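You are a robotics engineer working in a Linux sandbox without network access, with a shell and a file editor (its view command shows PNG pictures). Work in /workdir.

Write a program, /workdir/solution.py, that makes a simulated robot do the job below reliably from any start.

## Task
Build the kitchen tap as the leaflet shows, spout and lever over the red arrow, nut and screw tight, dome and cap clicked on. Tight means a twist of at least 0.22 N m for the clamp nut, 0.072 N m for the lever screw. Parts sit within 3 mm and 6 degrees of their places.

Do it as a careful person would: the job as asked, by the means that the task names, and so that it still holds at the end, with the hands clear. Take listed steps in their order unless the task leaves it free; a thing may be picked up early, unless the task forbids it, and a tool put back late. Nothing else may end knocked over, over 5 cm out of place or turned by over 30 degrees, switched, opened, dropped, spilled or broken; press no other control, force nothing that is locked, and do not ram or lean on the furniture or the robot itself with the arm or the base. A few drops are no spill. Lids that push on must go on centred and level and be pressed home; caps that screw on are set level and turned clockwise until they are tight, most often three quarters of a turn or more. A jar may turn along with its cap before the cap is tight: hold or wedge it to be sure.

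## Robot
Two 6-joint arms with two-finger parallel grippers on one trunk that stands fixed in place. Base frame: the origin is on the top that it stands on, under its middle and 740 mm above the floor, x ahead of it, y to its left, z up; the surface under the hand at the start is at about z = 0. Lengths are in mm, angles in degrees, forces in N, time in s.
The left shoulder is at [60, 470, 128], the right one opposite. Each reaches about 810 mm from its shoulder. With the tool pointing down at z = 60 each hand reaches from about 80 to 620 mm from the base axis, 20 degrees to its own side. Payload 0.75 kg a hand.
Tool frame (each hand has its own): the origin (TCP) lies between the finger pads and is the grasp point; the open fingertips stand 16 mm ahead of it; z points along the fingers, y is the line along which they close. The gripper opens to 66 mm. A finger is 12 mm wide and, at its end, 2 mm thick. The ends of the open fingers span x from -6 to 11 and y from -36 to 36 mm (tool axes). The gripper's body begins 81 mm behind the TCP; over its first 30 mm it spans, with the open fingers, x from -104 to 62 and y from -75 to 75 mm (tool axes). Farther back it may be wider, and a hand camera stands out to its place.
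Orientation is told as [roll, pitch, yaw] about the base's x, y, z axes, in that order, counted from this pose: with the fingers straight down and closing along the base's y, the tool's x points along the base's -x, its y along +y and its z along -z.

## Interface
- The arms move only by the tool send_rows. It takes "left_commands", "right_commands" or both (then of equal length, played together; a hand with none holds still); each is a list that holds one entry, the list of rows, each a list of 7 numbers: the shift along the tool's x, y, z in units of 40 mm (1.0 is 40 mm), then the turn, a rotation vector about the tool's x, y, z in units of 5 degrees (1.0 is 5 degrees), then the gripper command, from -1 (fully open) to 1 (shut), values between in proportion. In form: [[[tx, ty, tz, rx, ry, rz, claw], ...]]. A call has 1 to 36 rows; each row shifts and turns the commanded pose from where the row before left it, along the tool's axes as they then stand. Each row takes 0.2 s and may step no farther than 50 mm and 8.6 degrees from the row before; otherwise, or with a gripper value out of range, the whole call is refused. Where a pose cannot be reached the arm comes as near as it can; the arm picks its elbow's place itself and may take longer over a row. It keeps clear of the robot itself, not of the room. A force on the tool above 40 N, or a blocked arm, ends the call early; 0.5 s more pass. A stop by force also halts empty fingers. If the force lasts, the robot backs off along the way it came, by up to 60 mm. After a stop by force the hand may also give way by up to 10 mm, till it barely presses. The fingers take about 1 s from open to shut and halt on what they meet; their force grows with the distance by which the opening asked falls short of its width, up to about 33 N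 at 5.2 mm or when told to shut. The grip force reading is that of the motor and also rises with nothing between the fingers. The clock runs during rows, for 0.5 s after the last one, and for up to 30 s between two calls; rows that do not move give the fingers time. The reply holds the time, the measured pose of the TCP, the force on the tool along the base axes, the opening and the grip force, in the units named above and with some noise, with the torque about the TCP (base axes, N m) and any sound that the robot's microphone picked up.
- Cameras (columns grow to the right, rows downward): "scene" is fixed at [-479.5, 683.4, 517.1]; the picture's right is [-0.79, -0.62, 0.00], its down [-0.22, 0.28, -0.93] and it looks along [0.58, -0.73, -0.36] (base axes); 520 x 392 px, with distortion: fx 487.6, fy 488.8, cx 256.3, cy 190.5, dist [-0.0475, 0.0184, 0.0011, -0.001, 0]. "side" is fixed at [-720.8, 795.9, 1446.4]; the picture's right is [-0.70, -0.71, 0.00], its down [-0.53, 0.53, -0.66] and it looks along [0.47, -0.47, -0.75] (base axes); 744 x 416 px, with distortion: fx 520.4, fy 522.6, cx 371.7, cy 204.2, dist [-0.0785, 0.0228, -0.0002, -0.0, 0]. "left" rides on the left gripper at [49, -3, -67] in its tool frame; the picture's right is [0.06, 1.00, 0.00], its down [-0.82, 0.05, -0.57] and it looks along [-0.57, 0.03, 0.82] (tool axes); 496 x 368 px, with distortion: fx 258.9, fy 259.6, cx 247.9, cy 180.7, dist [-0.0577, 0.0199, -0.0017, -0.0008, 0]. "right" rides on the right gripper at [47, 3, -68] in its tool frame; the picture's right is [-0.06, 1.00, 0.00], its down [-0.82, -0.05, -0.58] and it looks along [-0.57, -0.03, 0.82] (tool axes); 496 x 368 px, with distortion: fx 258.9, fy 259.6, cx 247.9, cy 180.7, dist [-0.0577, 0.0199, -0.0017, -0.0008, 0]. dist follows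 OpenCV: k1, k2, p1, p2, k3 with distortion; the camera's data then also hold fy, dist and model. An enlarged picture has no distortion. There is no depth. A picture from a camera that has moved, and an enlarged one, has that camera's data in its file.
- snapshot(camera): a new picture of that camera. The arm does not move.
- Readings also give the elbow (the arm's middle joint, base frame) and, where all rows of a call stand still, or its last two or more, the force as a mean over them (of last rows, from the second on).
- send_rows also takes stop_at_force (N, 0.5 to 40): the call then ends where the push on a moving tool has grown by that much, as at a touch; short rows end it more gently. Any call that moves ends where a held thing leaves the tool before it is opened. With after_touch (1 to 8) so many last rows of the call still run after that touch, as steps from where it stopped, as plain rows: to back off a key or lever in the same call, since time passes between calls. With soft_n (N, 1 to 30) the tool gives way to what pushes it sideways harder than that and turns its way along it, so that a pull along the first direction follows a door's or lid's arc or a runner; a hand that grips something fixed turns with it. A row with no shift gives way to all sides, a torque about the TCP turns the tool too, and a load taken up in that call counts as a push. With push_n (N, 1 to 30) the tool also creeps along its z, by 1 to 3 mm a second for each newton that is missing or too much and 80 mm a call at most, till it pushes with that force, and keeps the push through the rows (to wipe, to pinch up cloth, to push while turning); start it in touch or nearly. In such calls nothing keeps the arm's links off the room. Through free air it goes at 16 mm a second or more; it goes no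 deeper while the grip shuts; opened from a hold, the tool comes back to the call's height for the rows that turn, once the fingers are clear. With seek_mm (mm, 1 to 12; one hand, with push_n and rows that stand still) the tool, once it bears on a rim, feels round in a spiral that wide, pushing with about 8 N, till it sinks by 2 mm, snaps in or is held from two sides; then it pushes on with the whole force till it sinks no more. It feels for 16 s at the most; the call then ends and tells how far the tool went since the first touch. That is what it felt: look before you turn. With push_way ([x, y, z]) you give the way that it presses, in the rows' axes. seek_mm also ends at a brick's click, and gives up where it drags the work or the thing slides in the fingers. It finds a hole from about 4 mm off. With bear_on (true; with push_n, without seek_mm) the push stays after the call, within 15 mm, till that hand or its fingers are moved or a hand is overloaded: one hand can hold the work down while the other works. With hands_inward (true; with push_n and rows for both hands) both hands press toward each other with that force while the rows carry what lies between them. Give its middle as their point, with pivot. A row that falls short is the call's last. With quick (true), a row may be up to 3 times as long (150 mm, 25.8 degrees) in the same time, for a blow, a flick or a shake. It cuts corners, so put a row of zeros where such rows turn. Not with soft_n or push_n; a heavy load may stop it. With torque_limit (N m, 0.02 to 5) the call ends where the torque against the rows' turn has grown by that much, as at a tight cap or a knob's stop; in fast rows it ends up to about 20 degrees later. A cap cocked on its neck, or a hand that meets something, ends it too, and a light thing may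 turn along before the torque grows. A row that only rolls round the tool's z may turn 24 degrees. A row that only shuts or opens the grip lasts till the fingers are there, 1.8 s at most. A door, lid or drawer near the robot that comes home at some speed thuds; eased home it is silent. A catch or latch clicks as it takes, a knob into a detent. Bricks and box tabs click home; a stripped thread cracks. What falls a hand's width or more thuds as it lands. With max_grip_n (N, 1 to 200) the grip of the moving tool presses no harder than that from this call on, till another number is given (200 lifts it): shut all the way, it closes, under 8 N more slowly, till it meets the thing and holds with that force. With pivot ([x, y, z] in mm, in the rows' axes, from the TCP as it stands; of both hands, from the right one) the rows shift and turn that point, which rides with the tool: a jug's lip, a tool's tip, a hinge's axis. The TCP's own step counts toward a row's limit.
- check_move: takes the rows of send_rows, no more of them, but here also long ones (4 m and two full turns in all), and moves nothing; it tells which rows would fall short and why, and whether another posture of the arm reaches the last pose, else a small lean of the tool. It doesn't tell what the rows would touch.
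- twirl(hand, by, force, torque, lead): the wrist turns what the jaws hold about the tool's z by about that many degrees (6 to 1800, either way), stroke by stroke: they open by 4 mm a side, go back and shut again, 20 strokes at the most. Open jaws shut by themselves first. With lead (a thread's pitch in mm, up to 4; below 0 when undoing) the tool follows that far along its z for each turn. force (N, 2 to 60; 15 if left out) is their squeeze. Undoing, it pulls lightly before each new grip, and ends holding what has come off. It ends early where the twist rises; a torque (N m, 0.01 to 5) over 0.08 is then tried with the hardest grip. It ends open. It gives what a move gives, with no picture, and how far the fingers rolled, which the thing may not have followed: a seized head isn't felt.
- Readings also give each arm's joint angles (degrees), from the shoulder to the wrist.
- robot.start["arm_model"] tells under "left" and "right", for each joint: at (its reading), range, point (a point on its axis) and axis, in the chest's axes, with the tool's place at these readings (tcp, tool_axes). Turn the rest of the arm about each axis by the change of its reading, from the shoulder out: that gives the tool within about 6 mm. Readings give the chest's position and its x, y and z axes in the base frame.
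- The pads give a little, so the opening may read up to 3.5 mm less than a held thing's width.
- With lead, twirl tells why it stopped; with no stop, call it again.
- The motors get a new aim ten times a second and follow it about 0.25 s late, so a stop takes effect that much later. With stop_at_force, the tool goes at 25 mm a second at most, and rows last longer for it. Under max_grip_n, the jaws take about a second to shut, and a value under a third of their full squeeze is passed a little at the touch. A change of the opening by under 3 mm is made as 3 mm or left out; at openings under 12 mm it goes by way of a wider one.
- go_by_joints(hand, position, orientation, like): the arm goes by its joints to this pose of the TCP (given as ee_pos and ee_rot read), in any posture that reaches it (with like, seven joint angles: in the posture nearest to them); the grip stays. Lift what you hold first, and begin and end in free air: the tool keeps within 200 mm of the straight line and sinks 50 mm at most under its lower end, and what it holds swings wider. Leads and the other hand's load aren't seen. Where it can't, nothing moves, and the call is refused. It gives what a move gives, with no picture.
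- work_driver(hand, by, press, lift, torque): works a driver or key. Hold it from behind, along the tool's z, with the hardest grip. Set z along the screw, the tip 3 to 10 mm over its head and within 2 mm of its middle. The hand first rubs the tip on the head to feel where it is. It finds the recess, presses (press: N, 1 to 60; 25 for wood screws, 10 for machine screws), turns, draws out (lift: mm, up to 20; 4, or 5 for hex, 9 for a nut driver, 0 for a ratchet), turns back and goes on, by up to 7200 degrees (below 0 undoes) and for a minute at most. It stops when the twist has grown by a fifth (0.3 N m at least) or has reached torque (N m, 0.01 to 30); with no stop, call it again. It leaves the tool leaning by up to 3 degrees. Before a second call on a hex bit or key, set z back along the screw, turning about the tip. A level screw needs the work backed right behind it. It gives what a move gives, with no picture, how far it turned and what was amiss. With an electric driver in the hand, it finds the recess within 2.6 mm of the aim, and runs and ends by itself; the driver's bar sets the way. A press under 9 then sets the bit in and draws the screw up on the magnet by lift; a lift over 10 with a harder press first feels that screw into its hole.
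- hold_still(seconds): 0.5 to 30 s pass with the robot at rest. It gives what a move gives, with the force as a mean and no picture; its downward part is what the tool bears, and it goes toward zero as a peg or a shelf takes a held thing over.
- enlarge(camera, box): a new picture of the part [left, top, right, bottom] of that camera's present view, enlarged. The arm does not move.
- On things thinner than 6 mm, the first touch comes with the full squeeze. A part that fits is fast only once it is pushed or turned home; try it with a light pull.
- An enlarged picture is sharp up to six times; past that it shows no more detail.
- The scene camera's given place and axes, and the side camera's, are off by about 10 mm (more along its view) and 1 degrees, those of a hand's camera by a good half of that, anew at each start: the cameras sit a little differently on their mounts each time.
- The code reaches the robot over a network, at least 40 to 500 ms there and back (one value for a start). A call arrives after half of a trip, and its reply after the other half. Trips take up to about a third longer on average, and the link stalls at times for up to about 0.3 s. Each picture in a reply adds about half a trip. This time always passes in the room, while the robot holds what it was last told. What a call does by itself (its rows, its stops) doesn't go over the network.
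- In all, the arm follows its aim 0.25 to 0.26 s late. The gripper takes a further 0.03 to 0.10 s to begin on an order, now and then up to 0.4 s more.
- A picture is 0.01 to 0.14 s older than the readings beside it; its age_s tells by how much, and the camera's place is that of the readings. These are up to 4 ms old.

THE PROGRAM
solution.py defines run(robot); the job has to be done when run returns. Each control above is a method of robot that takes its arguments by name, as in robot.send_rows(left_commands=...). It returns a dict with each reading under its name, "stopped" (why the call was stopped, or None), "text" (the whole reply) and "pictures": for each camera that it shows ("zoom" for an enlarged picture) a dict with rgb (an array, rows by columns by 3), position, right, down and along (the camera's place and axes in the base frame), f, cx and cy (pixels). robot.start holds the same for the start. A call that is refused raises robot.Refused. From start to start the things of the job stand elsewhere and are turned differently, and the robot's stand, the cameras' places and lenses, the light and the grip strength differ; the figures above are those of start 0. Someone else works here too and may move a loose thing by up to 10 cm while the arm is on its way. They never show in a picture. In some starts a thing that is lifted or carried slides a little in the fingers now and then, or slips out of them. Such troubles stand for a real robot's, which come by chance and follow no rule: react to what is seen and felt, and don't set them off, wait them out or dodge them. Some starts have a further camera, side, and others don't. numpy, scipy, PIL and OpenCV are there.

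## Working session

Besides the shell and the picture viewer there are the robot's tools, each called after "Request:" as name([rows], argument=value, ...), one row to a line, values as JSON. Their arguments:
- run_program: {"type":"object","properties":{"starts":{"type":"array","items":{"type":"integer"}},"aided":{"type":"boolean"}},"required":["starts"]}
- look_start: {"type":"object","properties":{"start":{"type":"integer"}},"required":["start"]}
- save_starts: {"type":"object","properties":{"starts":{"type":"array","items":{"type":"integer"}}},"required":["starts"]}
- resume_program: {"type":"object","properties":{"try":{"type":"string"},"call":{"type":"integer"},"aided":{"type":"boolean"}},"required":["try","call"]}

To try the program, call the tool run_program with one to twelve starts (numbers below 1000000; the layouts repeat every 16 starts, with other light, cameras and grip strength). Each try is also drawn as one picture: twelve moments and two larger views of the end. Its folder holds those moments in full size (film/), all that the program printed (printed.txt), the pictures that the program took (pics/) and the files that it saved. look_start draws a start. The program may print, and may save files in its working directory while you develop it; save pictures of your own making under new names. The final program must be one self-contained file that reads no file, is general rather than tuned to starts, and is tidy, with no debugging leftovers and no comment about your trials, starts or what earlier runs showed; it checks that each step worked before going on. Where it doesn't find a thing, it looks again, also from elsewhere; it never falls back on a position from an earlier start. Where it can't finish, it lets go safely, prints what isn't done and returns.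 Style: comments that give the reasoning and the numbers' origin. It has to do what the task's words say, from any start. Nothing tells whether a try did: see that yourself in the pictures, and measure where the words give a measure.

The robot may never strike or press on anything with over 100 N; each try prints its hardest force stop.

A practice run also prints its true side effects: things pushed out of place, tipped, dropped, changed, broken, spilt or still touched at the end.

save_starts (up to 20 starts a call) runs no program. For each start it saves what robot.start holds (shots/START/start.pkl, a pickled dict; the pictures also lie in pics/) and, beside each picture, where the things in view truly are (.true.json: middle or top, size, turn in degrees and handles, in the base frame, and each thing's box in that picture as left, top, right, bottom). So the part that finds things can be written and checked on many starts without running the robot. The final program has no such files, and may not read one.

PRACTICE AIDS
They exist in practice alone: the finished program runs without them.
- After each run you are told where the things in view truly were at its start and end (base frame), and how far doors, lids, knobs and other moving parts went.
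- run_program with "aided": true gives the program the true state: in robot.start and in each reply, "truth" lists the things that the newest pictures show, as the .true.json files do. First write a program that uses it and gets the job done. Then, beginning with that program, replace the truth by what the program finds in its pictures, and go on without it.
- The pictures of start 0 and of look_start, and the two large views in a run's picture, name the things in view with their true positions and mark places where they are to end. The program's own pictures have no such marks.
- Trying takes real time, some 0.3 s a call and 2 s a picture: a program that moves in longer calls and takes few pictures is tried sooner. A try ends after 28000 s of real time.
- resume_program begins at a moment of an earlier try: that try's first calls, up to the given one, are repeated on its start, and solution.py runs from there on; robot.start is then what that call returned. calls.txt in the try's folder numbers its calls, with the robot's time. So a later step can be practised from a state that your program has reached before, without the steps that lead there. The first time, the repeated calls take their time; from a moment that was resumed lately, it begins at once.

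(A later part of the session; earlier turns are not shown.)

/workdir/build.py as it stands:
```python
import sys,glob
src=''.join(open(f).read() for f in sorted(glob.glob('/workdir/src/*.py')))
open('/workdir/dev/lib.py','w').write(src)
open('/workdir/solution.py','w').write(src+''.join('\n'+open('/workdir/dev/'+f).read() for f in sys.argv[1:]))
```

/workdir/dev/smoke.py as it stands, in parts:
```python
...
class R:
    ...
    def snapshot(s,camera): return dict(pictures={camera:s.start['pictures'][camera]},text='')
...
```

```bash
cd /workdir && cat src/90_job.py
```

```text
# ---------------------------------------------------------------- building the tap

# Tightening: the torque that the task asks, the grip for running the thread down, which slips before
# it can strip it, the thread's pitch, and the fingertips' height over the part's origin.
Thread = collections.namedtuple("Thread", "torque squeeze pitch tips")
THREADS = {NUT: Thread(0.22, 12, 1.5, 5), SCREW: Thread(0.072, 25, 0.8, 0.8)}
WRIST_FRICTION = 0.025  # what the wrist reads while it turns freely
PUSH_HOME = 31  # push fits take up to 25 N, and friction adds to the reading
# Where the fingertips press a part down: how far apart they are, and the height of its top face there.
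SHOULDERS = {BASE_RING: (48, 10), SPOUT: (46, 48), SLIP_RING: (46, 5), CARTRIDGE: (17, 48), DOME: (36, 24),
             LEVER: (16, 18), CAP: (0, 10.5)}
# Where the fingertips go to swing a part: just under the middle of the spout's tube, and of the lever's bar.
HANDLES = {SPOUT: (120, 0, 52), LEVER: (62, 0, 7)}


class Job(Handling):
    """Puts the parts on in order, and checks each before the next."""

    def __init__(self, robot):
        super().__init__(robot)
        self.done, self.twists, self.faults, self.setbacks = [], {}, [], []
        self.corrections = collections.Counter()
        self.trouble = None  # the failure that has yet to be recovered from

    def need(self, part):
        if not self.locate(part):
            raise Trouble(f"the {part.name} is nowhere to be seen")

    def clear_away(self, part):
        self.need(part)
        self.bring(part)

    def in_the_way(self, part):
        """Whether the tap, once built as far as this part, would keep both hands from it."""
        later = self.room(part, before(part))
        return part in self.places and not any(self.grips(arm, part, self.places[part], later, False) for arm in self.arms)

    def fetch(self, part):
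        if self.failures in (4, 7):  # after so many, the place where it lies may be to blame
            self.clear_away(part)
        for _ in range(5):
            self.need(part)
            grip = self.fitting_grip(part, self.places[part], self.room(part))
            if grip is not None:
                return self.take(self.fitter, part, grip)
            self.bring(part)
        raise Trouble(f"the {part.name} cannot be taken in the way that it has to go on")

    def put_on(self, part):
        arm, top, foot = self.fitter, self.level_with_top(part), Z * part.corners[:, 2].min()

        def lower(height, step, force):
            arm.sink(at(height), apply(arm.held, foot), step, force)
            return (arm.tool @ arm.held)[2, 3] - height

        def at(height):
            return shift(aside + Z * (height - part.seat)) @ goals[0] @ inv(arm.held)

        for miss in (0, 0, 0.8, -0.8, 0, 1.5, -1.5):  # a single camera is least sure of distance
            aside, goals = np.zeros(3), self.ways_home(part, arm.held)
            if not goals:
                raise Trouble(f"the {part.name} cannot go on as it is held")
            self.hover(arm, at(top - 10), 24)
            sure = self.check_hold(arm)
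            arm.settle(at(top + 9), apply(arm.held, foot), across=1.0, tries=5)
            if not (self.check_hold(arm) or sure):
                raise Trouble(f"the {part.name} sits askew in the fingers")
            sight = unit(apply(arm.tool @ arm.held, foot) - (arm.tool @ arm.mount)[:3, 3])
            aside = miss * unit(sight * [1, 1, 0]) + self.hole_offset(part)
            arm.heard = ""
            if top > part.entry + 10:
                lower(part.entry + 7, 4, TOUCH)
            if lower(part.entry - 5, 0.9 if part is SCREW else 1.5, TOUCH) < 3 or part is CAP:
                break
            height = (arm.tool @ arm.held)[2, 3]
            if part is SCREW and height > part.entry + 1:
                # Its tip is on the lever now, which tells where on the line of sight it is.
                farther = np.clip((top - 0.8 - height) / min(sight[2], -0.3), -2, 2)
                arm.held = inv(arm.tool) @ shift(sight * farther) @ arm.tool @ arm.held
            arm.relax()
            arm.lift(top + 10 - height)
        else:
            raise Trouble(f"the {part.name} does not find its way on")
        force = PUSH_HOME if part is CARTRIDGE else TOUCH + 2
        lower(part.seat + 5, 2 if part is SCREW else 5, force)
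        lower(part.seat - 2, 2, force)
        if part in (DOME, CAP):
            arm.press(apply(arm.held, foot), PUSH_HOME)
        self.let_go(arm, 20 if part in THREADS else 45)

    def hole_offset(self, part):
        """Where the stem's hole is, by the lever, in one picture with the screw.

        The loose lever droops, so the stem is under the middle of its socket, 1 mm behind its hole.
        """
        if part is not SCREW:
            return np.zeros(3)
        view = self.fitter.look(self.home(SCREW)[:3, 3], 22)
        fit = fit_part(view, LEVER, [self.places[LEVER]], 3, [2, 2, 1, 1.5, 1.5, 1])
        offset = (apply(fit.pose, Z * 6) - self.stand[:3, 3]) * [1, 1, 0]
        return offset.clip(-2, 2) * (fit.share > 0.6)

    def straddle(self, part, T):
        """Bring the open fingers down round a part on the tap, unless they are there already.

        They must stay off the part's seat: drawn down on it by the thread, they rub and feign a twist.
        """
        arm, middle = self.fitter, TIP * Z

        def near(across, upright):
            move, twist = arm.miss(T, middle)
            return math.hypot(*move[:2]) < across and abs(move[2]) < upright and np.linalg.norm(twist) < 3

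        arm.opening = self.opening_for(part)
        for attempt in range(4):
            if attempt or not near(4, 8):
                if apply(arm.tool, middle)[2] < T[2, 3]:
                    arm.lift(12)
                self.hover(arm, T, max(16, LEVER.entry + 24 - T[2, 3]))
                arm.settle(shift(Z * 16) @ T, middle, across=1.0, tries=6)
                arm.sink(shift(Z * 6) @ T, middle, 3, TOUCH)
            arm.poise(T, middle)
            if near(1.8, 2.5):
                return
        raise Trouble(f"the fingers do not get round the {part.name}")

    def tighten(self, part):
        """Turn the nut or the screw in strokes of the wrist. Returns the twist that it bore in the end."""
        arm, thread = self.fitter, THREADS[part]
        flats, proud = heading(self.places[part]), self.places[part][2, 3] - part.seat
        starts = [shift(apply(self.home(part), Z * thread.tips)) @ attitude(flats + yaw) @ shift((-OFF_AXIS, 0, -TIP[2]))
                  for yaw in range(0, 360, part.period or 5)]
        start = max((T for T in starts if arm.solve(T, 6) is not None), key=lambda T: arm.solve(T)[5], default=None)
        if start is None:
            raise Trouble(f"the {part.name} is out of reach")
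        stiff, pulls, missed = False, [], 0
        for _ in range(40):  # the screw needs eight strokes of 300 degrees, and then a few pulls
            self.straddle(part, shift(Z * (max(0, proud - 1.5) - 0.7 * stiff)) @ start)  # a full stroke sinks 0.7 mm
            wound = arm.aim[5]
            arm.grip(0, max_grip_n=200 if stiff else thread.squeeze)
            too_high = apply(arm.tool, TIP * Z)[2] > part.seat + max(0, proud) + thread.tips + 1.5
            missed = missed + 1 if too_high or abs(arm.width - part.span) > 3.5 else 0
            if missed > 4:
                raise Trouble(f"the {part.name} is not between the fingers")
            if stiff and not missed:
                twist = self.pull_tight(thread.torque)
                stiff = twist > 0.75 * thread.torque
                pulls += [twist] * bool(stiff)
            elif not missed:
                stopped = arm.roll(wound + 140, 15, torque_limit=0.8 * thread.torque)
                proud -= thread.pitch * (wound - arm.q[5]) / 360
                stiff = bool(stopped) or arm.twist > thread.torque or proud < -1.5
                pulls = pulls if wound - arm.q[5] < 120 else []  # if it ran on that far, it had only seemed tight
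            lost = arm.width < part.span - 3.5
            arm.grip(self.opening_for(part), max_grip_n=200)
            if lost:  # fingers that snap off the head can turn it back a little
                self.setbacks.append(f"the fingers slid off the {part.name}")
                pulls = pulls[:2]
                arm.lift(15)
            # The less the twist is over what is asked, the more pulls it takes to be sure of it.
            elif len(pulls) > 1 and max(pulls[1:]) > (1.65 - 0.1 * len(pulls)) * thread.torque:
                arm.lift(45)
                return max(pulls[1:])
            arm.roll(arm.aim[5] - wound)
        raise Trouble(f"the {part.name} turns but does not get tight")

    def pull_tight(self, torque):
        """Turn on in small steps. Returns the twist reached, or 0 if the thread still runs freely.

        On the screw the fingers slip, and bite best as the head's corners pass, so this goes on for 60 degrees.
        """
        arm, felt, best = self.fitter, [], 0
        began = arm.tool[:3, 3]
        while len(felt) < 40 and best <= 1.45 * torque and np.linalg.norm(arm.tool[:3, 3] - began) < 3:
            arm.roll(1.5)
            felt.append(arm.twist - WRIST_FRICTION)
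            best = max(best, np.mean(felt[-5:]) - 0.04 / math.sqrt(len(felt[-5:])))  # less twice the noise
            if len(felt) > 15 and best < 0.4 * torque:
                return 0
        return best

    def feel_screw(self):
        """The screw's pose on the tap, by a touch on its head; in pictures its mirror image misleads."""
        arm, head = self.fitter, SCREW.corners[:, 2].max()
        grip = shift(Z * head) @ DOWN @ shift(-TIP)
        arm.opening = 0
        for goal in self.ways_home(SCREW, inv(grip))[:1]:
            self.hover(arm, goal @ grip, 24)
            arm.settle(shift(Z * 12) @ goal @ grip, across=1.0, tries=6)
            proud = arm.sink(shift(-4 * Z) @ goal @ grip, TIP, 1.0, TOUCH + 1) - 3.2  # the pads give 0.8 mm
            arm.relax()
            arm.lift(30)
            if proud > -2:
                self.places[SCREW] = shift(Z * proud) @ self.home(SCREW)
                return shift(Z * proud)
        self.lose(SCREW, "is not in the lever")

    def tamp(self, part):
        """Press a part home with the fingertips on its top."""
        arm, (arm.opening, height) = self.fitter, SHOULDERS[part]
        for yaw in part.yaws:
            grip = shift(Z * height) @ attitude(yaw) @ shift(-TIP)
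            for goal in self.ways_home(part, inv(grip))[:1]:
                above = max(self.level_with_top(part) - height, self.places[part][2, 3]) - part.seat
                above += 28 if part is CARTRIDGE else 10  # clear of its stem
                self.hover(arm, goal @ grip, above + 10)
                arm.settle(shift(Z * above) @ goal @ grip, across=0.8, tries=6)
                arm.sink(shift(-2 * Z) @ goal @ grip, TIP, 2.5, 2 * TOUCH)
                arm.press(TIP, PUSH_HOME + 3)
                arm.relax()
                return arm.lift(above + 30)
        raise Trouble(f"the {part.name} is out of reach")

    def align(self, part, angle):
        """Turn a part on the tap clockwise by a few degrees."""
        arm, T = self.fitter, self.places[part]
        grips = self.grips(arm, part, T, self.room(part, at_tap=True), True)
        if not grips:
            raise Trouble(f"the {part.name} is out of reach")
        arm.opening = self.opening_for(part)
        self.hover(arm, T @ grips[0], HOVER)
        self.close_on(arm, part, grips[0])
        goal = arm.q[5] - angle
        for _ in range(4):
            arm.roll(np.clip(arm.q[5] - goal, -4, 4))
            if abs(arm.q[5] - goal) < 0.4 or abs(arm.twist) > 0.3:
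                break
        self.let_go(arm)

    def measure(self, part):
        """Look at the tap from the side, where heights show, for the part's pose on it."""
        if part is SCREW:
            return self.feel_screw()
        arm, home = self.fitter, self.home(part)
        arm.opening = FULL_OPENING
        for q in itertools.islice(self.clear_viewpoints(arm, home[:3, 3], (200,), (-25,)), 0, 9, 4):
            self.travel(arm, q)
            fit = fit_on_tap(arm.look(apply(home, part.corners), 12), part, home)
            if fit.share > 0.4 and fit.pose[2, 3] > part.seat - 3:  # any lower, it is the part beneath
                self.places[part] = same_way(part, fit.pose, home)
                return inv(home) @ self.places[part]
        self.lose(part, "is not on the tap")

    def bearing(self, part):
        """How far the spout or the lever points off the arrow. From the side, a finger would hide the spout."""
        if part is LEVER:
            return heading(self.measure(LEVER))
        home = self.home(SPOUT)
        for slant in (0, -12, 12):
            if arm := self.face(apply(home, HANDLES[SPOUT]), (240, 290), [PLUMB + slant]):
                off = swivel(arm.look(apply(home, HANDLES[SPOUT]), 95), home)
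                if off is not None:
                    self.places[SPOUT] = home @ turn(Z * off)
                    return off
        raise Trouble("the spout does not show over the arrow")

    def point(self, part):
        """Swing the spout or the lever over the arrow, by shutting the fingers gently round it there."""
        arm = self.fitter
        straight = 1.4 if part is SPOUT else 3  # that keeps its middle within 2 mm; the task allows 3 mm and 6 degrees
        for attempt in range(8):
            off = self.bearing(part)
            if abs(off) < min(straight + attempt / 2, 5):
                return
            T = self.home(part) @ turn(Z * (off - np.clip(off, -8, 8)))  # the open fingers span 10 each way
            room, grip = self.room(part), shift(HANDLES[part]) @ DOWN @ shift(-TIP)
            ways = [(room.gap(arm, q, FULL_OPENING), yaw) for yaw in (0, 180)
                    if (q := arm.solve(T @ grip @ turn(Z * yaw), 6)) is not None]
            if not ways or max(ways)[0] < 2:
                break
            arm.opening, T = FULL_OPENING, T @ grip @ turn(Z * max(ways)[1])
            self.hover(arm, T, HOVER)
            arm.settle(shift(Z * 26) @ T, across=1.0, tries=6)
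            if arm.sink(T, TIP, 4, TOUCH) < 3:
                arm.grip(0, rest=10, max_grip_n=10)
                drawn = arm.miss(T)[0] @ T[:3, 1]  # a stiff part draws the soft arm aside instead
                arm.poise(arm.tool @ shift(Y * drawn), TIP)
            arm.relax()
            arm.grip(FULL_OPENING, max_grip_n=200)
            arm.lift(HOVER)
        raise Trouble(f"the {part.name} does not stay over the arrow")

    def install(self, part):
        """Put a part on, unless it is there, and work on it till it is seen to be home."""
        arm = self.fitter
        if not self.on_tap(part):
            self.fetch(part)
            self.put_on(part)
        elif part in THREADS:
            self.measure(part)
        if part in THREADS:
            self.twists[part] = self.tighten(part)
        for attempt in range(5):
            off = self.measure(part)
            if off[2, 3] < 1.5 and (arm.clicked or part not in (DOME, CAP) or attempt > 1):  # the task allows 3 mm
                return
            self.corrections[part] += 1
            if part in THREADS or self.corrections[part] > 8:  # what still does not go is not forced
                break
            if part in (CARTRIDGE, LEVER) and abs(heading(off)) > 3 and attempt % 2 == 0:  # its key or square binds
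                self.align(part, heading(off))
            else:
                self.tamp(part)
        raise Trouble(f"the {part.name} does not go home")

    def recover(self):
        """After trouble: empty hands go up and open; what is still held goes back on the bench."""
        for arm in self.arms:
            if arm.part and not arm.holding:
                part, arm.part = arm.part, None
                self.last_seen[part] = (arm.tool @ arm.held)[:3, 3]
                if math.dist(self.last_seen[part][:2], self.stand[:2, 3]) < 15:  # it may have fallen into place
                    self.places[part] = self.home(part)
            if arm is self.busy and arm.tool[2, 3] < 220:
                arm.relax()
                if not arm.part:
                    arm.grip(arm.width + 10, max_grip_n=200)
                arm.lift(50)
            if arm.part:
                self.put_aside(arm)

    def persist(self, step, *arguments, tries=10):
        """Take a step till it works out, setting the hands right after each failure."""
        for self.failures in range(tries):
            try:
                if self.trouble:
                    self.recover()
                    self.trouble = None
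                return step(*arguments)
            except Trouble as trouble:
                self.trouble = trouble
                self.setbacks.append(str(trouble))
        raise self.trouble

    def try_to(self, step, *arguments, tries):
        """Like persist, but a failure is only noted for the report."""
        try:
            self.persist(step, *arguments, tries=tries)
        except (Trouble, self.robot.Refused) as trouble:
            self.faults.append(str(trouble))

    def build(self):
        self.persist(self.get_bearings, tries=2)
        self.persist(self.survey, tries=3)
        self.persist(self.calibrate, self.other(self.fitter), (190, 230), (0, 15, 30), 3)
        self.persist(self.calibrate, self.fitter, (170, 200), (-30, -12, 6, 24), 6)
        for part in filter(self.in_the_way, PARTS):
            with contextlib.suppress(Trouble):  # it gets another chance when its turn comes
                self.persist(self.clear_away, part, tries=6)
        for part in PARTS:
            self.persist(self.install, part)
            self.done.append(part)
            if part is SPOUT:
                with contextlib.suppress(Trouble):  # it swivels, and is checked again at the end
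                    self.persist(self.point, SPOUT, tries=2)
        for part in HANDLES:  # tightening may have dragged them round
            self.try_to(self.point, part, tries=2)

    def stand_back(self):
        for arm in self.arms:
            self.park(arm)


def run(robot):
    job = Job(robot)
    job.try_to(job.build, tries=1)
    job.try_to(job.stand_back, tries=4)
    faults = job.faults + [f"the {part.name} is not fitted" for part in PARTS if part not in job.done]
    faults += [f"the {part.name} bore only {twist:.3f} N m before the fingers slipped"
               for part, twist in job.twists.items() if twist < THREADS[part].torque]
    borne = " and ".join(f"the {part.name} bore {twist:.3f} N m" for part, twist in job.twists.items())
    if setbacks := collections.Counter(job.setbacks + [knock for arm in job.arms for knock in arm.knocks]):
        print("On the way: " + "; ".join(f"{setback} ({count}x)" for setback, count in setbacks.items()))
    print("Not done: " + "; ".join(faults) if faults else f"The tap is built; {borne}.")
```

```bash
cd /workdir && cat runs/052_start242/printed.txt; sed -n 780,975p runs/052_start242/calls.txt | cut -c1-200
```

```text
On the way: the fingers slid off the screw (3x); the screw is not between the fingers (1x); the screw is not in the lever (1x); the screw is nowhere to be seen (8x); the screw is not where it was (1x); stopped in row 1 (left hand): the force on the tool passed its limit at 40 N (the readings are from after the stop) (1x)
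Not done: the screw is nowhere to be seen; the screw is not fitted; the cap is not fitted
780 1163.3 s send_rows
781 1164.3 s send_rows
782 1164.6 s enlarge
783 1165.1 s enlarge
784 1166.5 s send_rows
785 1167.5 s send_rows
786 1168.5 s send_rows
787 1169.5 s send_rows
788 1170.5 s send_rows
789 1171.5 s send_rows
790 1172.6 s send_rows
791 1173.6 s send_rows
792 1174.6 s send_rows
793 1175.6 s send_rows
794 1176.7 s send_rows
795 1177.7 s send_rows
796 1178.8 s send_rows
797 1179.8 s send_rows
798 1180.8 s send_rows
799 1181.8 s send_rows
800 1182.8 s send_rows
801 1183.8 s send_rows
802 1184.9 s send_rows
803 1186.3 s send_rows
804 1189.4 s send_rows
805 1189.7 s enlarge
806 1191.3 s send_rows
807 1192.3 s send_rows
808 1193.3 s send_rows
809 1193.6 s enlarge
810 1194.1 s enlarge
811 1195.3 s send_rows
812 1196.3 s send_rows
813 1197.3 s send_rows
814 1198.3 s send_rows
815 1199.4 s send_rows
816 1200.4 s send_rows
817 1201.4 s send_rows
818 1202.4 s send_rows
819 1203.4 s send_rows
820 1204.5 s send_rows
821 1205.5 s send_rows
822 1206.5 s send_rows
823 1207.5 s send_rows
824 1208.5 s send_rows
825 1209.5 s send_rows
826 1210.5 s send_rows
827 1211.5 s send_rows
828 1212.6 s send_rows
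829 1213.6 s send_rows
830 1214.6 s send_rows
831 1215.6 s send_rows
832 1216.6 s send_rows
833 1217.6 s send_rows
834 1218.6 s send_rows
835 1219.7 s send_rows
836 1220.7 s send_rows
837 1223.1 s send_rows
838 1224.5 s send_rows
839 1229.3 s send_rows
840 1230.9 s send_rows
841 1232.0 s send_rows
842 1233.0 s send_rows
843 1234.0 s send_rows
844 1235.0 s send_rows
845 1236.1 s send_rows
846 1237.1 s send_rows
847 1238.1 s send_rows
848 1239.1 s send_rows
849 1240.1 s send_rows
850 1242.1 s send_rows
851 1247.1 s send_rows
852 1248.8 s send_rows
853 1252.8 s send_rows
854 1253.8 s send_rows
855 1254.8 s send_rows
856 1255.8 s send_rows
857 1256.8 s send_rows
858 1257.8 s send_rows
859 1258.9 s send_rows
860 1259.9 s send_rows
861 1261.9 s send_rows
862 1267.7 s send_rows
863 1269.3 s send_rows
864 1273.3 s send_rows
865 1274.3 s send_rows
866 1275.4 s send_rows
867 1276.4 s send_rows
868 1277.4 s send_rows
869 1278.4 s send_rows
870 1279.4 s send_rows
871 1280.5 s send_rows
872 1281.5 s send_rows
873 1282.5 s send_rows
874 1283.7 s send_rows
875 1285.3 s send_rows
876 1286.3 s send_rows
877 1287.8 s send_rows
878 1289.2 s send_rows
879 1290.6 s send_rows
880 1291.8 s send_rows
881 1292.9 s send_rows
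882 1293.9 s send_rows
883 1295.0 s send_rows
884 1296.0 s send_rows
885 1297.1 s send_rows
886 1298.1 s send_rows
887 1299.2 s send_rows
888 1300.2 s send_rows
889 1301.2 s send_rows
890 1302.4 s send_rows
891 1303.4 s send_rows
892 1304.4 s send_rows
893 1305.4 s send_rows
894 1306.5 s send_rows
895 1307.5 s send_rows
896 1308.5 s send_rows
897 1310.5 s send_rows
898 1312.3 s send_rows
899 1313.5 s send_rows
900 1314.5 s send_rows
901 1316.0 s send_rows
902 1317.6 s send_rows
903 1318.8 s send_rows
904 1319.8 s send_rows
905 1320.8 s send_rows
906 1321.8 s send_rows
907 1322.9 s send_rows
908 1323.9 s send_rows
909 1324.9 s send_rows
910 1326.1 s send_rows
911 1327.1 s send_rows
912 1328.1 s send_rows
913 1329.2 s send_rows
914 1330.2 s send_rows
915 1331.2 s send_rows
916 1332.2 s send_rows
917 1333.2 s send_rows
918 1334.2 s send_rows
919 1336.2 s send_rows
920 1338.1 s send_rows
921 1339.3 s send_rows
922 1340.3 s send_rows
923 1341.7 s send_rows
924 1343.3 s send_rows
925 1344.5 s send_rows
926 1345.6 s send_rows
927 1346.6 s send_rows
928 1347.6 s send_rows
929 1348.6 s send_rows
930 1349.8 s send_rows
931 1350.8 s send_rows
932 1352.0 s send_rows
933 1353.1 s send_rows
934 1354.1 s send_rows
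935 1355.1 s send_rows
936 1356.1 s send_rows
937 1357.1 s send_rows
938 1358.1 s send_rows
939 1359.2 s send_rows
940 1360.2 s send_rows
941 1361.2 s send_rows
942 1363.2 s send_rows
943 1365.0 s send_rows
944 1366.2 s send_rows
945 1367.2 s send_rows
946 1368.7 s send_rows
947 1370.2 s send_rows
948 1371.6 s send_rows
949 1372.6 s send_rows
950 1373.7 s send_rows
951 1374.7 s send_rows
952 1375.8 s send_rows
953 1376.8 s send_rows
954 1377.8 s send_rows
955 1378.8 s send_rows
956 1380.0 s send_rows
957 1381.2 s send_rows
958 1382.2 s send_rows
959 1383.3 s send_rows
960 1384.3 s send_rows
961 1385.3 s send_rows
962 1386.3 s send_rows
963 1387.3 s send_rows
964 1389.3 s send_rows
965 1390.3 s send_rows
966 1391.9 s send_rows
967 1394.4 s send_rows
968 1400.0 s send_rows
969 1402.0 s send_rows
970 1403.3 s send_rows
971 1404.3 s send_rows
972 1405.3 s send_rows
973 1406.3 s send_rows
974 1407.3 s send_rows
975 1408.3 s send_rows
```

```bash
cd /workdir && cat > solution.py <<'EOF'
def run(robot):
    s = robot.start
    print({k: s[k] for k in s if k.startswith("left_")})
    for cam in ("left", "scene"):
        r = robot.snapshot(camera=cam)
        for t in r.get("truth", []):
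            if any(w in str(t.get("name", "")) for w in ("screw", "lever", "cartridge")):
                print(cam, t)
EOF
cat dev/aid.py | head -40
```

```text
NAMES = {'base ring': (BASE_RING, (0, 0, 5)), 'tap spout': (SPOUT, (83, 0, 42.5)), 'slip ring': (SLIP_RING, (0, 0, 2.7)), 'tap cartridge': (CARTRIDGE, (-1.5, 0, 33)),
         'clamp nut': (NUT, (0, 0, 7)), 'dome cover': (DOME, (0, 0, 12.3)), 'tap lever': (LEVER, (33, 0, 9)), 'lever screw': (SCREW, (0, 0, -5)), 'lever cap': (CAP, (0, 0, 5.2))}
def true_pose(t): return shift(t['centre']) @ turn(Z * (t['yaw'] + 180)) @ turn(Y * t['tilt']) @ shift(-np.array(NAMES[t['name']][1], float))
def refresh(c):
    c.robot.snapshot(camera='scene'); D.views.append(dict(side='scene', clock=D.clock))
    for n, (p, _) in NAMES.items():
        if p not in c.fitted and n in D.truth: c.places[p] = true_pose(D.truth[n])
def tr(part):
    t = [D.truth.get(n) for n, (p, _) in NAMES.items() if p is part][0]
    return t and (t['centre'], wrap(t['yaw'] + 180), t['tilt'], t['foot_top_z'])
def aided_survey(c):
    for n, (p, _) in NAMES.items():
        if n in D.truth: c.places[p] = true_pose(D.truth[n])
    d = np.array(D.truth['cross screwdriver']['centre']) * [1, 1, 0]; t = D.truth['leaflet']; s = c.stand[:3, 3]
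    leaf = grid(np.arange(-210, 211, 8), 0, np.arange(0, 266, 8)); leaf[:, 1] = -97 + leaf[:, 2] * 0.5
    c.clutter = np.vstack([apply(shift(np.array(t['centre']) * [1, 1, 0]) @ turn(Z * t['yaw']), leaf), Prism(20, 0, 212, '').skin() + d, Prism(box(-22, 22, 45), 0, 70, '').skin() + d,
        Prism(box(-22, 22, 45), 0, 25, '').skin() + d + [0, 45, 0], Prism(box(-20, 20, 20), 0, 52, '').skin() + s + [65, 350, 0], Prism(box(-14, 14, 28), 0, 10, '').skin() + s + [-60, 260, 0]])
def peek(c, point=None, r=70):
    """the fixed scene camera, enlarged on the tap"""
    p = c.robot.start['pictures']['scene']; d = (apply(c.stand, Z * 130) if point is None else point) - p['position']; z = d @ p['along']
    u = np.array([p['cx'] + p['f'] * (d @ p['right']) / z, p['cy'] + p['f'] * (d @ p['down']) / z]); h = max(r * p['f'] / z, 33) * np.array([1.33, 1]); S = np.array(p['rgb'].shape[1::-1])
    u = np.clip(u, h, S - h); c.robot.enlarge(camera='scene', box=[int(v) for v in (*(u - h), *(u + h))]); D.views.append(dict(side='scene', clock=D.clock)); log('peek', len(D.views) - 1)
def quick_scan():
    def scan(self, arm, spots):
        for spot in spots:
            self.travel(arm, next(self.clear_viewpoints(arm, np.r_[spot, 0], (365, 400), (24, 16)))); self.overviews.append(arm.picture((0, 0), (1, 1)))
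    Cell.scan = scan
```

Request:
resume_program(try="052_start242", call=840, aided=true)

```text
start 242: the program ran to its end; ended at 1232 s after 2 calls; force stops 0; side effects: none; picture: runs/053_start242/film.png
truly, at the start (base frame, mm): base ring middle [159.0, 105.0, 5.0], turned 6.0 degrees; tap spout middle [444.0, 126.0, 28.0], turned -96.0 degrees; slip ring middle [265.0, 320.0, 15.0], turned -90.0 degrees; tap cartridge middle [409.0, -65.0, 33.0], turned 70.0 degrees; tap lever middle [295.0, -122.0, 7.0], turned 66.0 degrees; clamp nut middle [383.0, -225.0, 7.0], turned 61.0 degrees; dome cover middle [211.0, -181.0, 12.0], turned -175.0 degrees; lever screw middle [300.0, 176.0, 4.0], turned 25.0 degrees; lever cap middle [455.0, -282.0, 5.0], turned 128.0 degrees; cross screwdriver middle [459.0, -185.0, 106.0], turned 92.0 degrees; leaflet middle [625.0, 129.0, 133.0], turned -84.0 degrees
truly, at the end (base frame, mm): base ring middle [329.0, 60.0, 55.0], turned 90.0 degrees; tap spout middle [329.0, 143.0, 102.0], turned -89.0 degrees; slip ring middle [330.0, 60.0, 109.0], turned -46.0 degrees; tap cartridge middle [330.0, 59.0, 124.0], turned -91.0 degrees; tap lever middle [330.0, 94.0, 151.0], turned -91.0 degrees; clamp nut middle [330.0, 60.0, 122.0], turned -104.0 degrees; dome cover middle [330.0, 60.0, 124.0], turned 60.0 degrees; lever screw middle [332.0, 61.0, 165.0], turned -42.0 degrees; lever cap middle [455.0, -282.0, 5.0], turned 128.0 degrees; cross screwdriver middle [459.0, -185.0, 106.0], turned 92.0 degrees; leaflet middle [625.0, 129.0, 133.0], turned -84.0 degrees
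{'left_ee_pos': [328.9, 61.9, 193.0], 'left_ee_rot': [-0.4, -0.1, 108.4], 'left_force': [-1.0, 2.4, -1.7], 'left_moment': [-0.13, -0.05, 0.04], 'left_width': 25.0, 'left_grasp_force': 0.0, 'left_joint angles': [56.8, 27.1, 0.0, 58.1, -0.4, 94.8, 165.1], 'left_elbow': [164.0, 311.0, 368.0]}
left {'name': 'tap cartridge', 'centre': [330.0, 59.0, 124.0], 'size': [38.0, 35.0, 66.0], 'yaw': -91.0, 'tilt': 0, 'foot_top_z': [91.0, 157.0]}
left {'name': 'tap lever', 'centre': [330.0, 94.0, 151.0], 'size': [103.0, 37.0, 18.0], 'yaw': -91.0, 'tilt': 4, 'foot_top_z': [138.0, 164.0]}
left {'name': 'lever screw', 'centre': [332.0, 61.0, 165.0], 'size': [9.0, 9.0, 18.0], 'yaw': -42.0, 'tilt': 28, 'foot_top_z': [154.0, 176.0]}
left {'name': 'lever cap', 'centre': [455.0, -282.0, 5.0], 'size': [22.0, 22.0, 10.0], 'yaw': 128.0, 'tilt': 0, 'foot_top_z': [0.0, 11.0]}
left {'name': 'cross screwdriver', 'centre': [459.0, -185.0, 106.0], 'size': [204.0, 34.0, 31.0], 'yaw': 92.0, 'tilt': 88, 'foot_top_z': [4.0, 209.0], 'handles': [[459.0, -187.0, 163.0]]}
scene {'name': 'tap cartridge', 'centre': [330.0, 59.0, 124.0], 'size': [38.0, 35.0, 66.0], 'yaw': -91.0, 'tilt': 0, 'foot_top_z': [91.0, 157.0]}
scene {'name': 'tap lever', 'centre': [330.0, 94.0, 151.0], 'size': [103.0, 37.0, 18.0], 'yaw': -91.0, 'tilt': 4, 'foot_top_z': [138.0, 164.0]}
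scene {'name': 'lever screw', 'centre': [332.0, 61.0, 165.0], 'size': [9.0, 9.0, 18.0], 'yaw': -42.0, 'tilt': 28, 'foot_top_z': [154.0, 176.0]}
scene {'name': 'lever cap', 'centre': [455.0, -282.0, 5.0], 'size': [22.0, 22.0, 10.0], 'yaw': 128.0, 'tilt': 0, 'foot_top_z': [0.0, 11.0]}
scene {'name': 'cross screwdriver', 'centre': [459.0, -185.0, 106.0], 'size': [204.0, 34.0, 31.0], 'yaw': 92.0, 'tilt': 88, 'foot_top_z': [4.0, 209.0], 'handles': [[459.0, -187.0, 163.0]]}
```

Request:
resume_program(try="052_start242", call=853, aided=true)

```text
start 242: the program ran to its end; ended at 1254 s after 2 calls; force stops 0; side effects: none; picture: runs/054_start242/film.png
truly, at the start (base frame, mm): base ring middle [159.0, 105.0, 5.0], turned 6.0 degrees; tap spout middle [444.0, 126.0, 28.0], turned -96.0 degrees; slip ring middle [265.0, 320.0, 15.0], turned -90.0 degrees; tap cartridge middle [409.0, -65.0, 33.0], turned 70.0 degrees; tap lever middle [295.0, -122.0, 7.0], turned 66.0 degrees; clamp nut middle [383.0, -225.0, 7.0], turned 61.0 degrees; dome cover middle [211.0, -181.0, 12.0], turned -175.0 degrees; lever screw middle [300.0, 176.0, 4.0], turned 25.0 degrees; lever cap middle [455.0, -282.0, 5.0], turned 128.0 degrees; cross screwdriver middle [459.0, -185.0, 106.0], turned 92.0 degrees; leaflet middle [625.0, 129.0, 133.0], turned -84.0 degrees
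truly, at the end (base frame, mm): base ring middle [329.0, 60.0, 55.0], turned 90.0 degrees; tap spout middle [329.0, 143.0, 102.0], turned -89.0 degrees; slip ring middle [330.0, 60.0, 109.0], turned -46.0 degrees; tap cartridge middle [330.0, 59.0, 124.0], turned -91.0 degrees; tap lever middle [330.0, 94.0, 151.0], turned -91.0 degrees; dome cover middle [330.0, 60.0, 124.0], turned 60.0 degrees; lever screw middle [332.0, 60.0, 165.0], turned 20.0 degrees; lever cap middle [455.0, -282.0, 5.0], turned 128.0 degrees; cross screwdriver middle [459.0, -185.0, 106.0], turned 92.0 degrees; leaflet middle [625.0, 129.0, 133.0], turned -84.0 degrees
{'left_ee_pos': [330.1, 61.8, 185.2], 'left_ee_rot': [-0.3, 0.0, 107.5], 'left_force': [-1.7, 3.5, -3.1], 'left_moment': [-0.07, -0.03, 0.03], 'left_width': 25.0, 'left_grasp_force': 0.0, 'left_joint angles': [56.6, 27.1, 0.0, 59.6, -0.3, 93.2, 164.1], 'left_elbow': [164.0, 312.0, 368.0]}
left {'name': 'tap cartridge', 'centre': [330.0, 59.0, 124.0], 'size': [38.0, 35.0, 66.0], 'yaw': -91.0, 'tilt': 0, 'foot_top_z': [91.0, 157.0]}
left {'name': 'tap lever', 'centre': [330.0, 94.0, 151.0], 'size': [103.0, 37.0, 18.0], 'yaw': -91.0, 'tilt': 4, 'foot_top_z': [138.0, 164.0]}
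left {'name': 'lever screw', 'centre': [332.0, 60.0, 165.0], 'size': [9.0, 9.0, 18.0], 'yaw': 20.0, 'tilt': 31, 'foot_top_z': [154.0, 176.0]}
left {'name': 'lever cap', 'centre': [455.0, -282.0, 5.0], 'size': [22.0, 22.0, 10.0], 'yaw': 128.0, 'tilt': 0, 'foot_top_z': [0.0, 11.0]}
left {'name': 'cross screwdriver', 'centre': [459.0, -185.0, 106.0], 'size': [204.0, 34.0, 31.0], 'yaw': 92.0, 'tilt': 88, 'foot_top_z': [4.0, 209.0], 'handles': [[459.0, -187.0, 163.0]]}
scene {'name': 'tap cartridge', 'centre': [330.0, 59.0, 124.0], 'size': [38.0, 35.0, 66.0], 'yaw': -91.0, 'tilt': 0, 'foot_top_z': [91.0, 157.0]}
scene {'name': 'tap lever', 'centre': [330.0, 94.0, 151.0], 'size': [103.0, 37.0, 18.0], 'yaw': -91.0, 'tilt': 4, 'foot_top_z': [138.0, 164.0]}
scene {'name': 'lever screw', 'centre': [332.0, 60.0, 165.0], 'size': [9.0, 9.0, 18.0], 'yaw': 20.0, 'tilt': 31, 'foot_top_z': [154.0, 176.0]}
scene {'name': 'lever cap', 'centre': [455.0, -282.0, 5.0], 'size': [22.0, 22.0, 10.0], 'yaw': 128.0, 'tilt': 0, 'foot_top_z': [0.0, 11.0]}
scene {'name': 'cross screwdriver', 'centre': [459.0, -185.0, 106.0], 'size': [204.0, 34.0, 31.0], 'yaw': 92.0, 'tilt': 88, 'foot_top_z': [4.0, 209.0], 'handles': [[459.0, -187.0, 163.0]]}
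```

```bash
cd /workdir && cat src/80_handling.py
```

```text
# ---------------------------------------------------------------- taking parts and putting them down

HOVER = 45  # from this far above its grip, the hand's camera sees a part whole, above the fingers
SLIDES = (40, 70, 100)  # lengths that free a part from the slab: a ring straight out, a small part past its end
OFF_AXIS = 1.0  # what gets turned is held this near the wrist's axis, just inside the fingertips' edge
HELD = np.array([4, 4, 4, 2, 2, 2])  # how far a part may settle in the fingers: degrees, then mm


def grip_on(part, yaw, pitch):
    """The tool's pose in the part's frame."""
    aside, waist = OFF_AXIS if part in (NUT, SCREW) else TIP[0], part.waist
    if abs(pitch) > 30 and part is not SCREW:  # the corner of a slanted fingertip reaches farther
        waist += 3 if abs(pitch) < 120 else -3
    return shift(Z * waist) @ attitude(yaw, pitch) @ shift((-aside, 0, part.bite - TIP[2]))


def turns_for(part, T, to_fit):
    """How the fingers may be turned about the axis of a part that lies at T, and slant against it.

    To stand a part up, the hand leans one way as it takes it, and the other way as it puts it down.
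    """
    if part is SCREW:
        pitches = (-42, -47) if to_fit else np.array([0, 12, -12, 24, -24, 36, -36]) - lean(T)
        turns = list(itertools.product(part.yaws, pitches))
        return turns + [(yaw + 180, -pitch) for yaw, pitch in turns if not to_fit]
    if part.toppled(T):
        turns = [(yaw, side * (lean(T) - slant)) for yaw in part.yaws for side in (1, -1) for slant in range(-10, 60, 5)]
        return [(yaw, pitch) for yaw, pitch in turns if not to_fit and abs((T @ attitude(yaw))[2, 1]) < 0.2
                and (part is not LEVER or attitude(yaw, pitch)[0, 2] > 0)]  # it is tipped over the end of its bar
    pitches = (0, 12, -12, 24, -24) if not to_fit else (0, 10, -10) if part is SPOUT else (0,)
    return list(itertools.product(part.yaws, pitches))


def grips_for(part, T, to_fit):
    if part is LEVER and 45 < lean(T) < 135 and not to_fit:  # on its side, only the hub's two faces are free
        over_hub = shift(apply(T, Z * 9) + Z * 8)
        return [inv(T) @ over_hub @ attitude(heading(T) + yaw) @ shift(-TIP) for yaw in (0, 180)]
    return [grip_on(part, yaw, pitch) for yaw, pitch in turns_for(part, T, to_fit)]


def rakes_for(part, T, way, hooked):
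    """Poses from which the shut fingers slide a part at T that way: with their tips in its bore, or behind it."""
    skin, bore = apply(T, part.skin), part.pieces[-1]
    middle, radius = skin.mean(0) * [1, 1, 0], np.linalg.norm(bore.corners[0])
    if hooked and not (bore.hole and radius > 10 and lean(T) < 20):
        return
    behind = middle + way * (((skin - middle) @ way).min() - 7)
    tips = apply(T, Z * (bore.high - 5)) + way * (radius - 6) if hooked else behind
    for slant, pitch, yaw in itertools.product((0, 15, 30) if hooked else (0, -15), (0, 24, -24, 36, -36), (90, -90)):
        corner = Z * 5 * math.sin(math.radians(abs(pitch)))  # the tips are 10 mm wide
        yield shift(tips + corner) @ turn(cross(Z, way) * slant) @ attitude(swing(Z, X, way) + yaw, pitch) @ shift(-TIP)


def slant_of(held):
    return lean(DOWN @ held)


def held_sideways(part, held):
    return slant_of(held) > 33 and part is not SCREW


class Handling(Survey):
    """Chooses grips, and takes parts and puts them down."""

    def __init__(self, robot):
        super().__init__(robot)
        self.failures, self.dice = 0, np.random.default_rng(0)

    def ranked(self, options):
        """Options by their cost, which counts for less after each failure, so that others get their turn."""
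        costs = [cost + self.dice.uniform(0, 4 * max(0, self.failures - 1)) for cost, _ in options]
        return [options[k][1] for k in np.argsort(costs, kind="stable")]

    def opening_for(self, part):
        return min(FULL_OPENING, part.span + 16)

    def grips(self, arm, part, T, room, to_fit):
        """The ways in which an arm can take a part lying at T, the roomiest first."""
        options = []
        for grip in grips_for(part, T, to_fit):
            path = [arm.solve(shift(Z * rise) @ T @ grip, spare=5) for rise in (0, 20, HOVER)]
            if all(q is not None and abs(q[3]) < 80 for q in path):
                gap = min(room.gap(arm, q, self.opening_for(part), bench=False) for q in path)
                if gap > 1:
                    slant = 4 * slant_of(grip) if to_fit or part.toppled(T) else lean(T @ grip @ DOWN)
                    awkward = slant / 4 + 30 * abs((T @ grip)[2, 1]) + max(0, 40 - path[-1][2]) / 4
                    gap = min(gap, 14, arm.chain.off_foot(path[0]))
                    options.append((awkward + effort(arm.q, path[-1]) / 2 - gap, grip))
        return self.ranked(options)

    def ways_to(self, arm, part, held, T, rise, period, room):
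        """Poses like T, but for turns that don't matter, to which the arm can lower a part that it holds so."""
        options = []
        for yaw in range(0, 360, period or 15):
            goal = shift(T[:3, 3]) @ turn(Z * yaw) @ pose(T[:3, :3])
            path = [arm.solve(shift(Z * height) @ goal @ inv(held), spare=6) for height in (0, rise)]
            if all(q is not None and abs(q[3]) < 80 for q in path):
                load = load_of(part, held) if T[2, 3] < SLAB_TOP else None
                gap = min(room.gap(arm, q, self.opening_for(part), load, bench=False) for q in path)
                if gap > 6:
                    awkward = abs(path[0][5]) / 30 + abs(path[0][3]) / 15 + max(0, 45 - path[-1][2]) / 4
                    options.append((awkward - min(gap, 20), goal))
        return self.ranked(options)

    def level_with_top(self, part):
        """The part's height when its underside is level with the top of the tap as built before it."""
        tops = [other.seat + other.corners[:, 2].max() for other in before(part) if other is not SPOUT]
        return max(tops + [BODY_TOP]) - part.corners[:, 2].min()

    def ways_home(self, part, held):
        rise = self.level_with_top(part) + 10 - part.seat
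        return self.ways_to(self.fitter, part, held, self.home(part), rise, part.period, self.room(part, at_tap=True))

    def fitting_grip(self, part, T, room):
        """A grip by which the part can go straight from T onto the tap, or None."""
        grips = self.grips(self.fitter, part, T, room, True)[:8]
        return next((grip for grip in grips if self.ways_home(part, inv(grip))), None)

    def free_spots(self, arm, room, later):
        """Bare places on the bench that this arm shares with the fitting one, the roomiest first."""
        spots = grid(np.arange(90, 560, 10), np.arange(-400, 400, 10), 0)
        far = np.max([np.linalg.norm((spots - a.chain.shoulder)[:, :2], axis=1) for a in (arm, self.fitter)], 0)
        spots, far = spots[(far > 200) & (far < 570)], far[(far > 200) & (far < 570)]
        worth = sum(r.distance(spots + Z * 10, 60) + r.distance(spots + Z * 130, 110) / 2 for r in (room, later))
        worth -= far.clip(480) / 3 + np.linalg.norm(spots - self.stand[:3, 3], axis=1) / 20
        while len(spots):
            best = spots[worth.argmax()]
            yield best
            apart = np.linalg.norm(spots - best, axis=1) > 35
            spots, worth = spots[apart], worth[apart]

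    def staging_place(self, arm, part, held):
        """Where an arm that holds the part so can leave it for the fitting arm, or None."""
        room, later = self.room(part), self.room(part, before(part))
        for spot in itertools.islice(self.free_spots(arm, room, later), 12):
            goals = self.ways_to(arm, part, held, shift(spot) @ part.rests[0], HOVER, 0, room)
            for goal in goals[:1 if len(part.yaws) > 6 else None]:
                if self.fitting_grip(part, goal, later) is not None:
                    return goal
        return None

    def any_place(self, arm, part):
        """Where a part can be put down at all: as it should lie, or as near to that as the hand can lean."""
        room, rest, axis = self.room(), part.rests[0], X if arm.by_faces else Y
        hangings = sorted((pose((DOWN @ turn(axis * angle) @ arm.held)[:3, :3]) for angle in range(-68, 69, 4)),
                          key=lambda T: abs(lean(T) - lean(rest)))
        for T in [rest] + [shift(-Z * apply(T, part.corners)[:, 2].min()) @ T for T in hangings]:
            for spot in itertools.islice(self.free_spots(arm, room, room), 25):
                for goal in self.ways_to(arm, part, arm.held, shift(spot) @ T, HOVER, 0, room):
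                    return goal
        raise Trouble(f"there is no place to put the {part.name} down")

    def put_aside(self, arm):
        goal = self.staging_place(arm, arm.part, arm.held)
        self.set_down(arm, self.any_place(arm, arm.part) if goal is None else goal)

    def bring(self, part):
        """Move a part to where the fitting arm can take it in the way that it has to go on."""
        T, room = self.places[part], self.room(part)
        ways = [(arm, grip) for arm in self.nearest(T[:3, 3]) for grip in self.grips(arm, part, T, room, False)[:8]]
        if not ways:
            return self.rake_out(part)
        staged = (way for way in ways if self.staging_place(way[0], part, inv(way[1])) is not None)
        arm, grip = next(staged, min(ways, key=lambda way: slant_of(way[1])))
        self.take(arm, part, grip)
        self.put_aside(arm)

    def under_slab(self, points):
        return GAP.holds(apply(inv(self.stand), points)).any()

    def ways_out(self, part, room):
        """Level moves that slide a part into the open without its meeting anything, the best first."""
        body, options = load_of(part, self.places[part]), []
        for move in np.vstack([far * compass(np.arange(0, 360, 15)) for far in SLIDES]):
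            gaps = np.array([room.distance(body + move * share, 30).min() for share in np.linspace(0, 1, 15)])
            if gaps.min() > min(gaps[0] - 1.5, 4) and not self.under_slab(body + move):
                reach = min(math.dist(body.mean(0) + move, arm.chain.shoulder) for arm in self.arms)
                options.append((max(0, reach - 520) / 4 + np.linalg.norm(move) / 20 - gaps[7:].mean(), move))
        return self.ranked(options)

    def can_slide(self, arm, T, move, opening, room):
        """Whether the hand has room to come down to T, slide along and rise again."""
        path = (arm.solve(shift(step) @ T, 5) for step in (Z, Z * 20, Z * HOVER, move / 2, move, move + Z * HOVER))
        return all(q is not None and abs(q[3]) < 80 and room.gap(arm, q, opening, bench=False) > 1 for q in path)

    def rake_out(self, part):
        """Where the fingers cannot get round a part, slide it out with their shut tips."""
        room = self.room(part)
        for hooked, move in itertools.product((True, False), self.ways_out(part, room)):
            for T in rakes_for(part, self.places[part], unit(move), hooked):
                for arm in (arm for arm in self.nearest(T[:3, 3]) if self.can_slide(arm, T, move, 0, room)):
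                    self.forget(part)  # it has to be seen afresh, however far it comes along
                    arm.opening = 0
                    self.hover(arm, T, HOVER)
                    arm.settle(shift(Z * 14) @ T, across=0.8)
                    arm.sink(T, TIP, 2, TOUCH)
                    arm.slide(move)
                    return arm.lift(HOVER)
        self.lose(part, "lies where neither hand can take it")

    def close_on(self, arm, part, grip):
        """Come down round a part from above it and shut the fingers."""
        T = self.places[part]
        over_waist = part.span / 2 if lean(T) > 45 else min(part.corners[:, 2].max(), 48) - part.waist
        arm.settle(shift(Z * (over_waist + 8)) @ T @ grip, across=1.0)
        left = arm.sink(shift(Z * 0.5) @ T @ grip, TIP, 5, TOUCH)
        if left > part.bite:
            raise Trouble(f"the fingers do not get down round the {part.name}")
        arm.grip(0, max_grip_n=200)
        held = inv(arm.tool) @ self.places.pop(part)
        arm.part, arm.held, arm.slipped = part, shift(-Y * apply(held, Z * part.waist)[1]) @ held, False
        if not arm.holding:
            raise Trouble(f"the {part.name} is not between the fingers")

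    def take(self, arm, part, grip):
        arm.opening = self.opening_for(part)
        self.travel(arm, arm.solve(shift(Z * HOVER) @ self.places[part] @ grip))
        self.relook(arm, part)
        T, way_out = self.places[part], None
        if self.under_slab(apply(T, part.skin)):  # lifted from there, it would be stripped from the fingers
            room = self.room(part)
            moves = (move for move in self.ways_out(part, room) if self.can_slide(arm, T @ grip, move, part.span, room))
            way_out = next(moves, None)
        self.close_on(arm, part, grip)
        if way_out is not None:
            arm.slide(way_out)
        arm.lift(35)
        self.check_hold(arm)

    def check_hold(self, arm):
        """Measure how the part sits in the fingers; it may have slid or swung. Tells whether that showed."""
        part, T = arm.part, arm.tool @ arm.held
        if not arm.holding:
            raise Trouble(f"the {part.name} is not in the fingers")
        if held_sideways(part, arm.held):  # chrome shows few edges from the side
            return False
        view = arm.look(apply(T, part.corners), 8)
        fit = fit_part(view, part, [T], 6, HELD / (2.5 if part is SCREW else 1))
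        if fit.share < 0.7 and part is not SCREW:  # a screw looks the same when it swings towards the camera
            pivot = arm.tool @ shift(apply(arm.held, Z * part.waist))
            guesses = [pivot @ turn(Y * angle) @ inv(pivot) @ T for angle in range(-40, 41, 8)]
            moved = fit_part(view, part, guesses, 12, HELD)
            fit = moved if moved.share > 0.6 and worth(moved) > 1.4 * worth(fit) else fit
        sure = fit.share > 0.5 and fit.count > 25
        if sure:
            was, now = (apply(P, Z * part.waist) - view.camera[:3, 3] for P in (T, fit.pose))
            back = (unit(now) * np.linalg.norm(was) - now) * (part is SCREW)  # too small to show its distance
            arm.held = inv(arm.tool) @ shift(back) @ same_way(part, fit.pose, T)
        return sure

    def let_go(self, arm, rise=45):
        part = arm.part
        self.places[part], arm.part = arm.tool @ arm.held, None
        arm.relax()
        arm.grip(self.opening_for(part), max_grip_n=200)
        arm.lift(rise)

    def roll_over(self, arm):
        """Tip a part that stands on its rim over onto its foot, letting it pivot between the fingertips."""
        part, T = arm.part, arm.tool @ arm.held
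        axis, pads = unit(cross(T[:3, 2], Z)), TIP - Z * part.bite / 2
        rim = T[:3, 3] + cross(T[:3, 2], axis) * part.span / 2
        start = apply(arm.tool, pads)
        arm.grip(0, max_grip_n=4)
        for angle in np.arange(0, lean(T) - 20, 5):
            goal = rim + rot(axis * angle) @ (start - rim) - Z * 3
            arm.nudge((goal - apply(arm.tool, pads)).clip(-4, 4), point=pads)

    def set_down(self, arm, goal):
        part = arm.part
        self.hover(arm, goal @ inv(arm.held), 35)
        doubt = 5 if self.check_hold(arm) else 20
        arm.settle(shift(Z * doubt) @ goal @ inv(arm.held), arm.held[:3, 3], across=3)
        if arm.sink(shift(-Z) @ goal @ inv(arm.held), arm.held[:3, 3], 2, TOUCH - 1) > doubt + 3:
            self.clutter = np.vstack([self.clutter, goal[:3, 3]])  # something has been put there
            raise Trouble(f"the {part.name} does not get down to the bench")
        if part is DOME and lean(goal) > 45:  # top-heavy, it would fall back
            self.roll_over(arm)
        self.let_go(arm)
        self.places[part] = shift((self.places[part] - goal)[:3, 3] * [1, 1, 0]) @ goal
        if held_sideways(part, arm.held) or abs(lean(goal) - lean(part.rests[0])) > 10:
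            self.forget(part)  # it has yet to be seen how it settled

    def hover(self, arm, T, rise):
        """Go to above a pose, with the shoulder so far back that it need only come forward from there."""
        high, low = arm.solve(shift(Z * rise) @ T, 0), arm.solve(T, 0)
        if high is None or low is None:
            raise Trouble(f"the {arm.side} arm cannot get there")
        high[1] = min(high[1], low[1])
        self.travel(arm, high)
```

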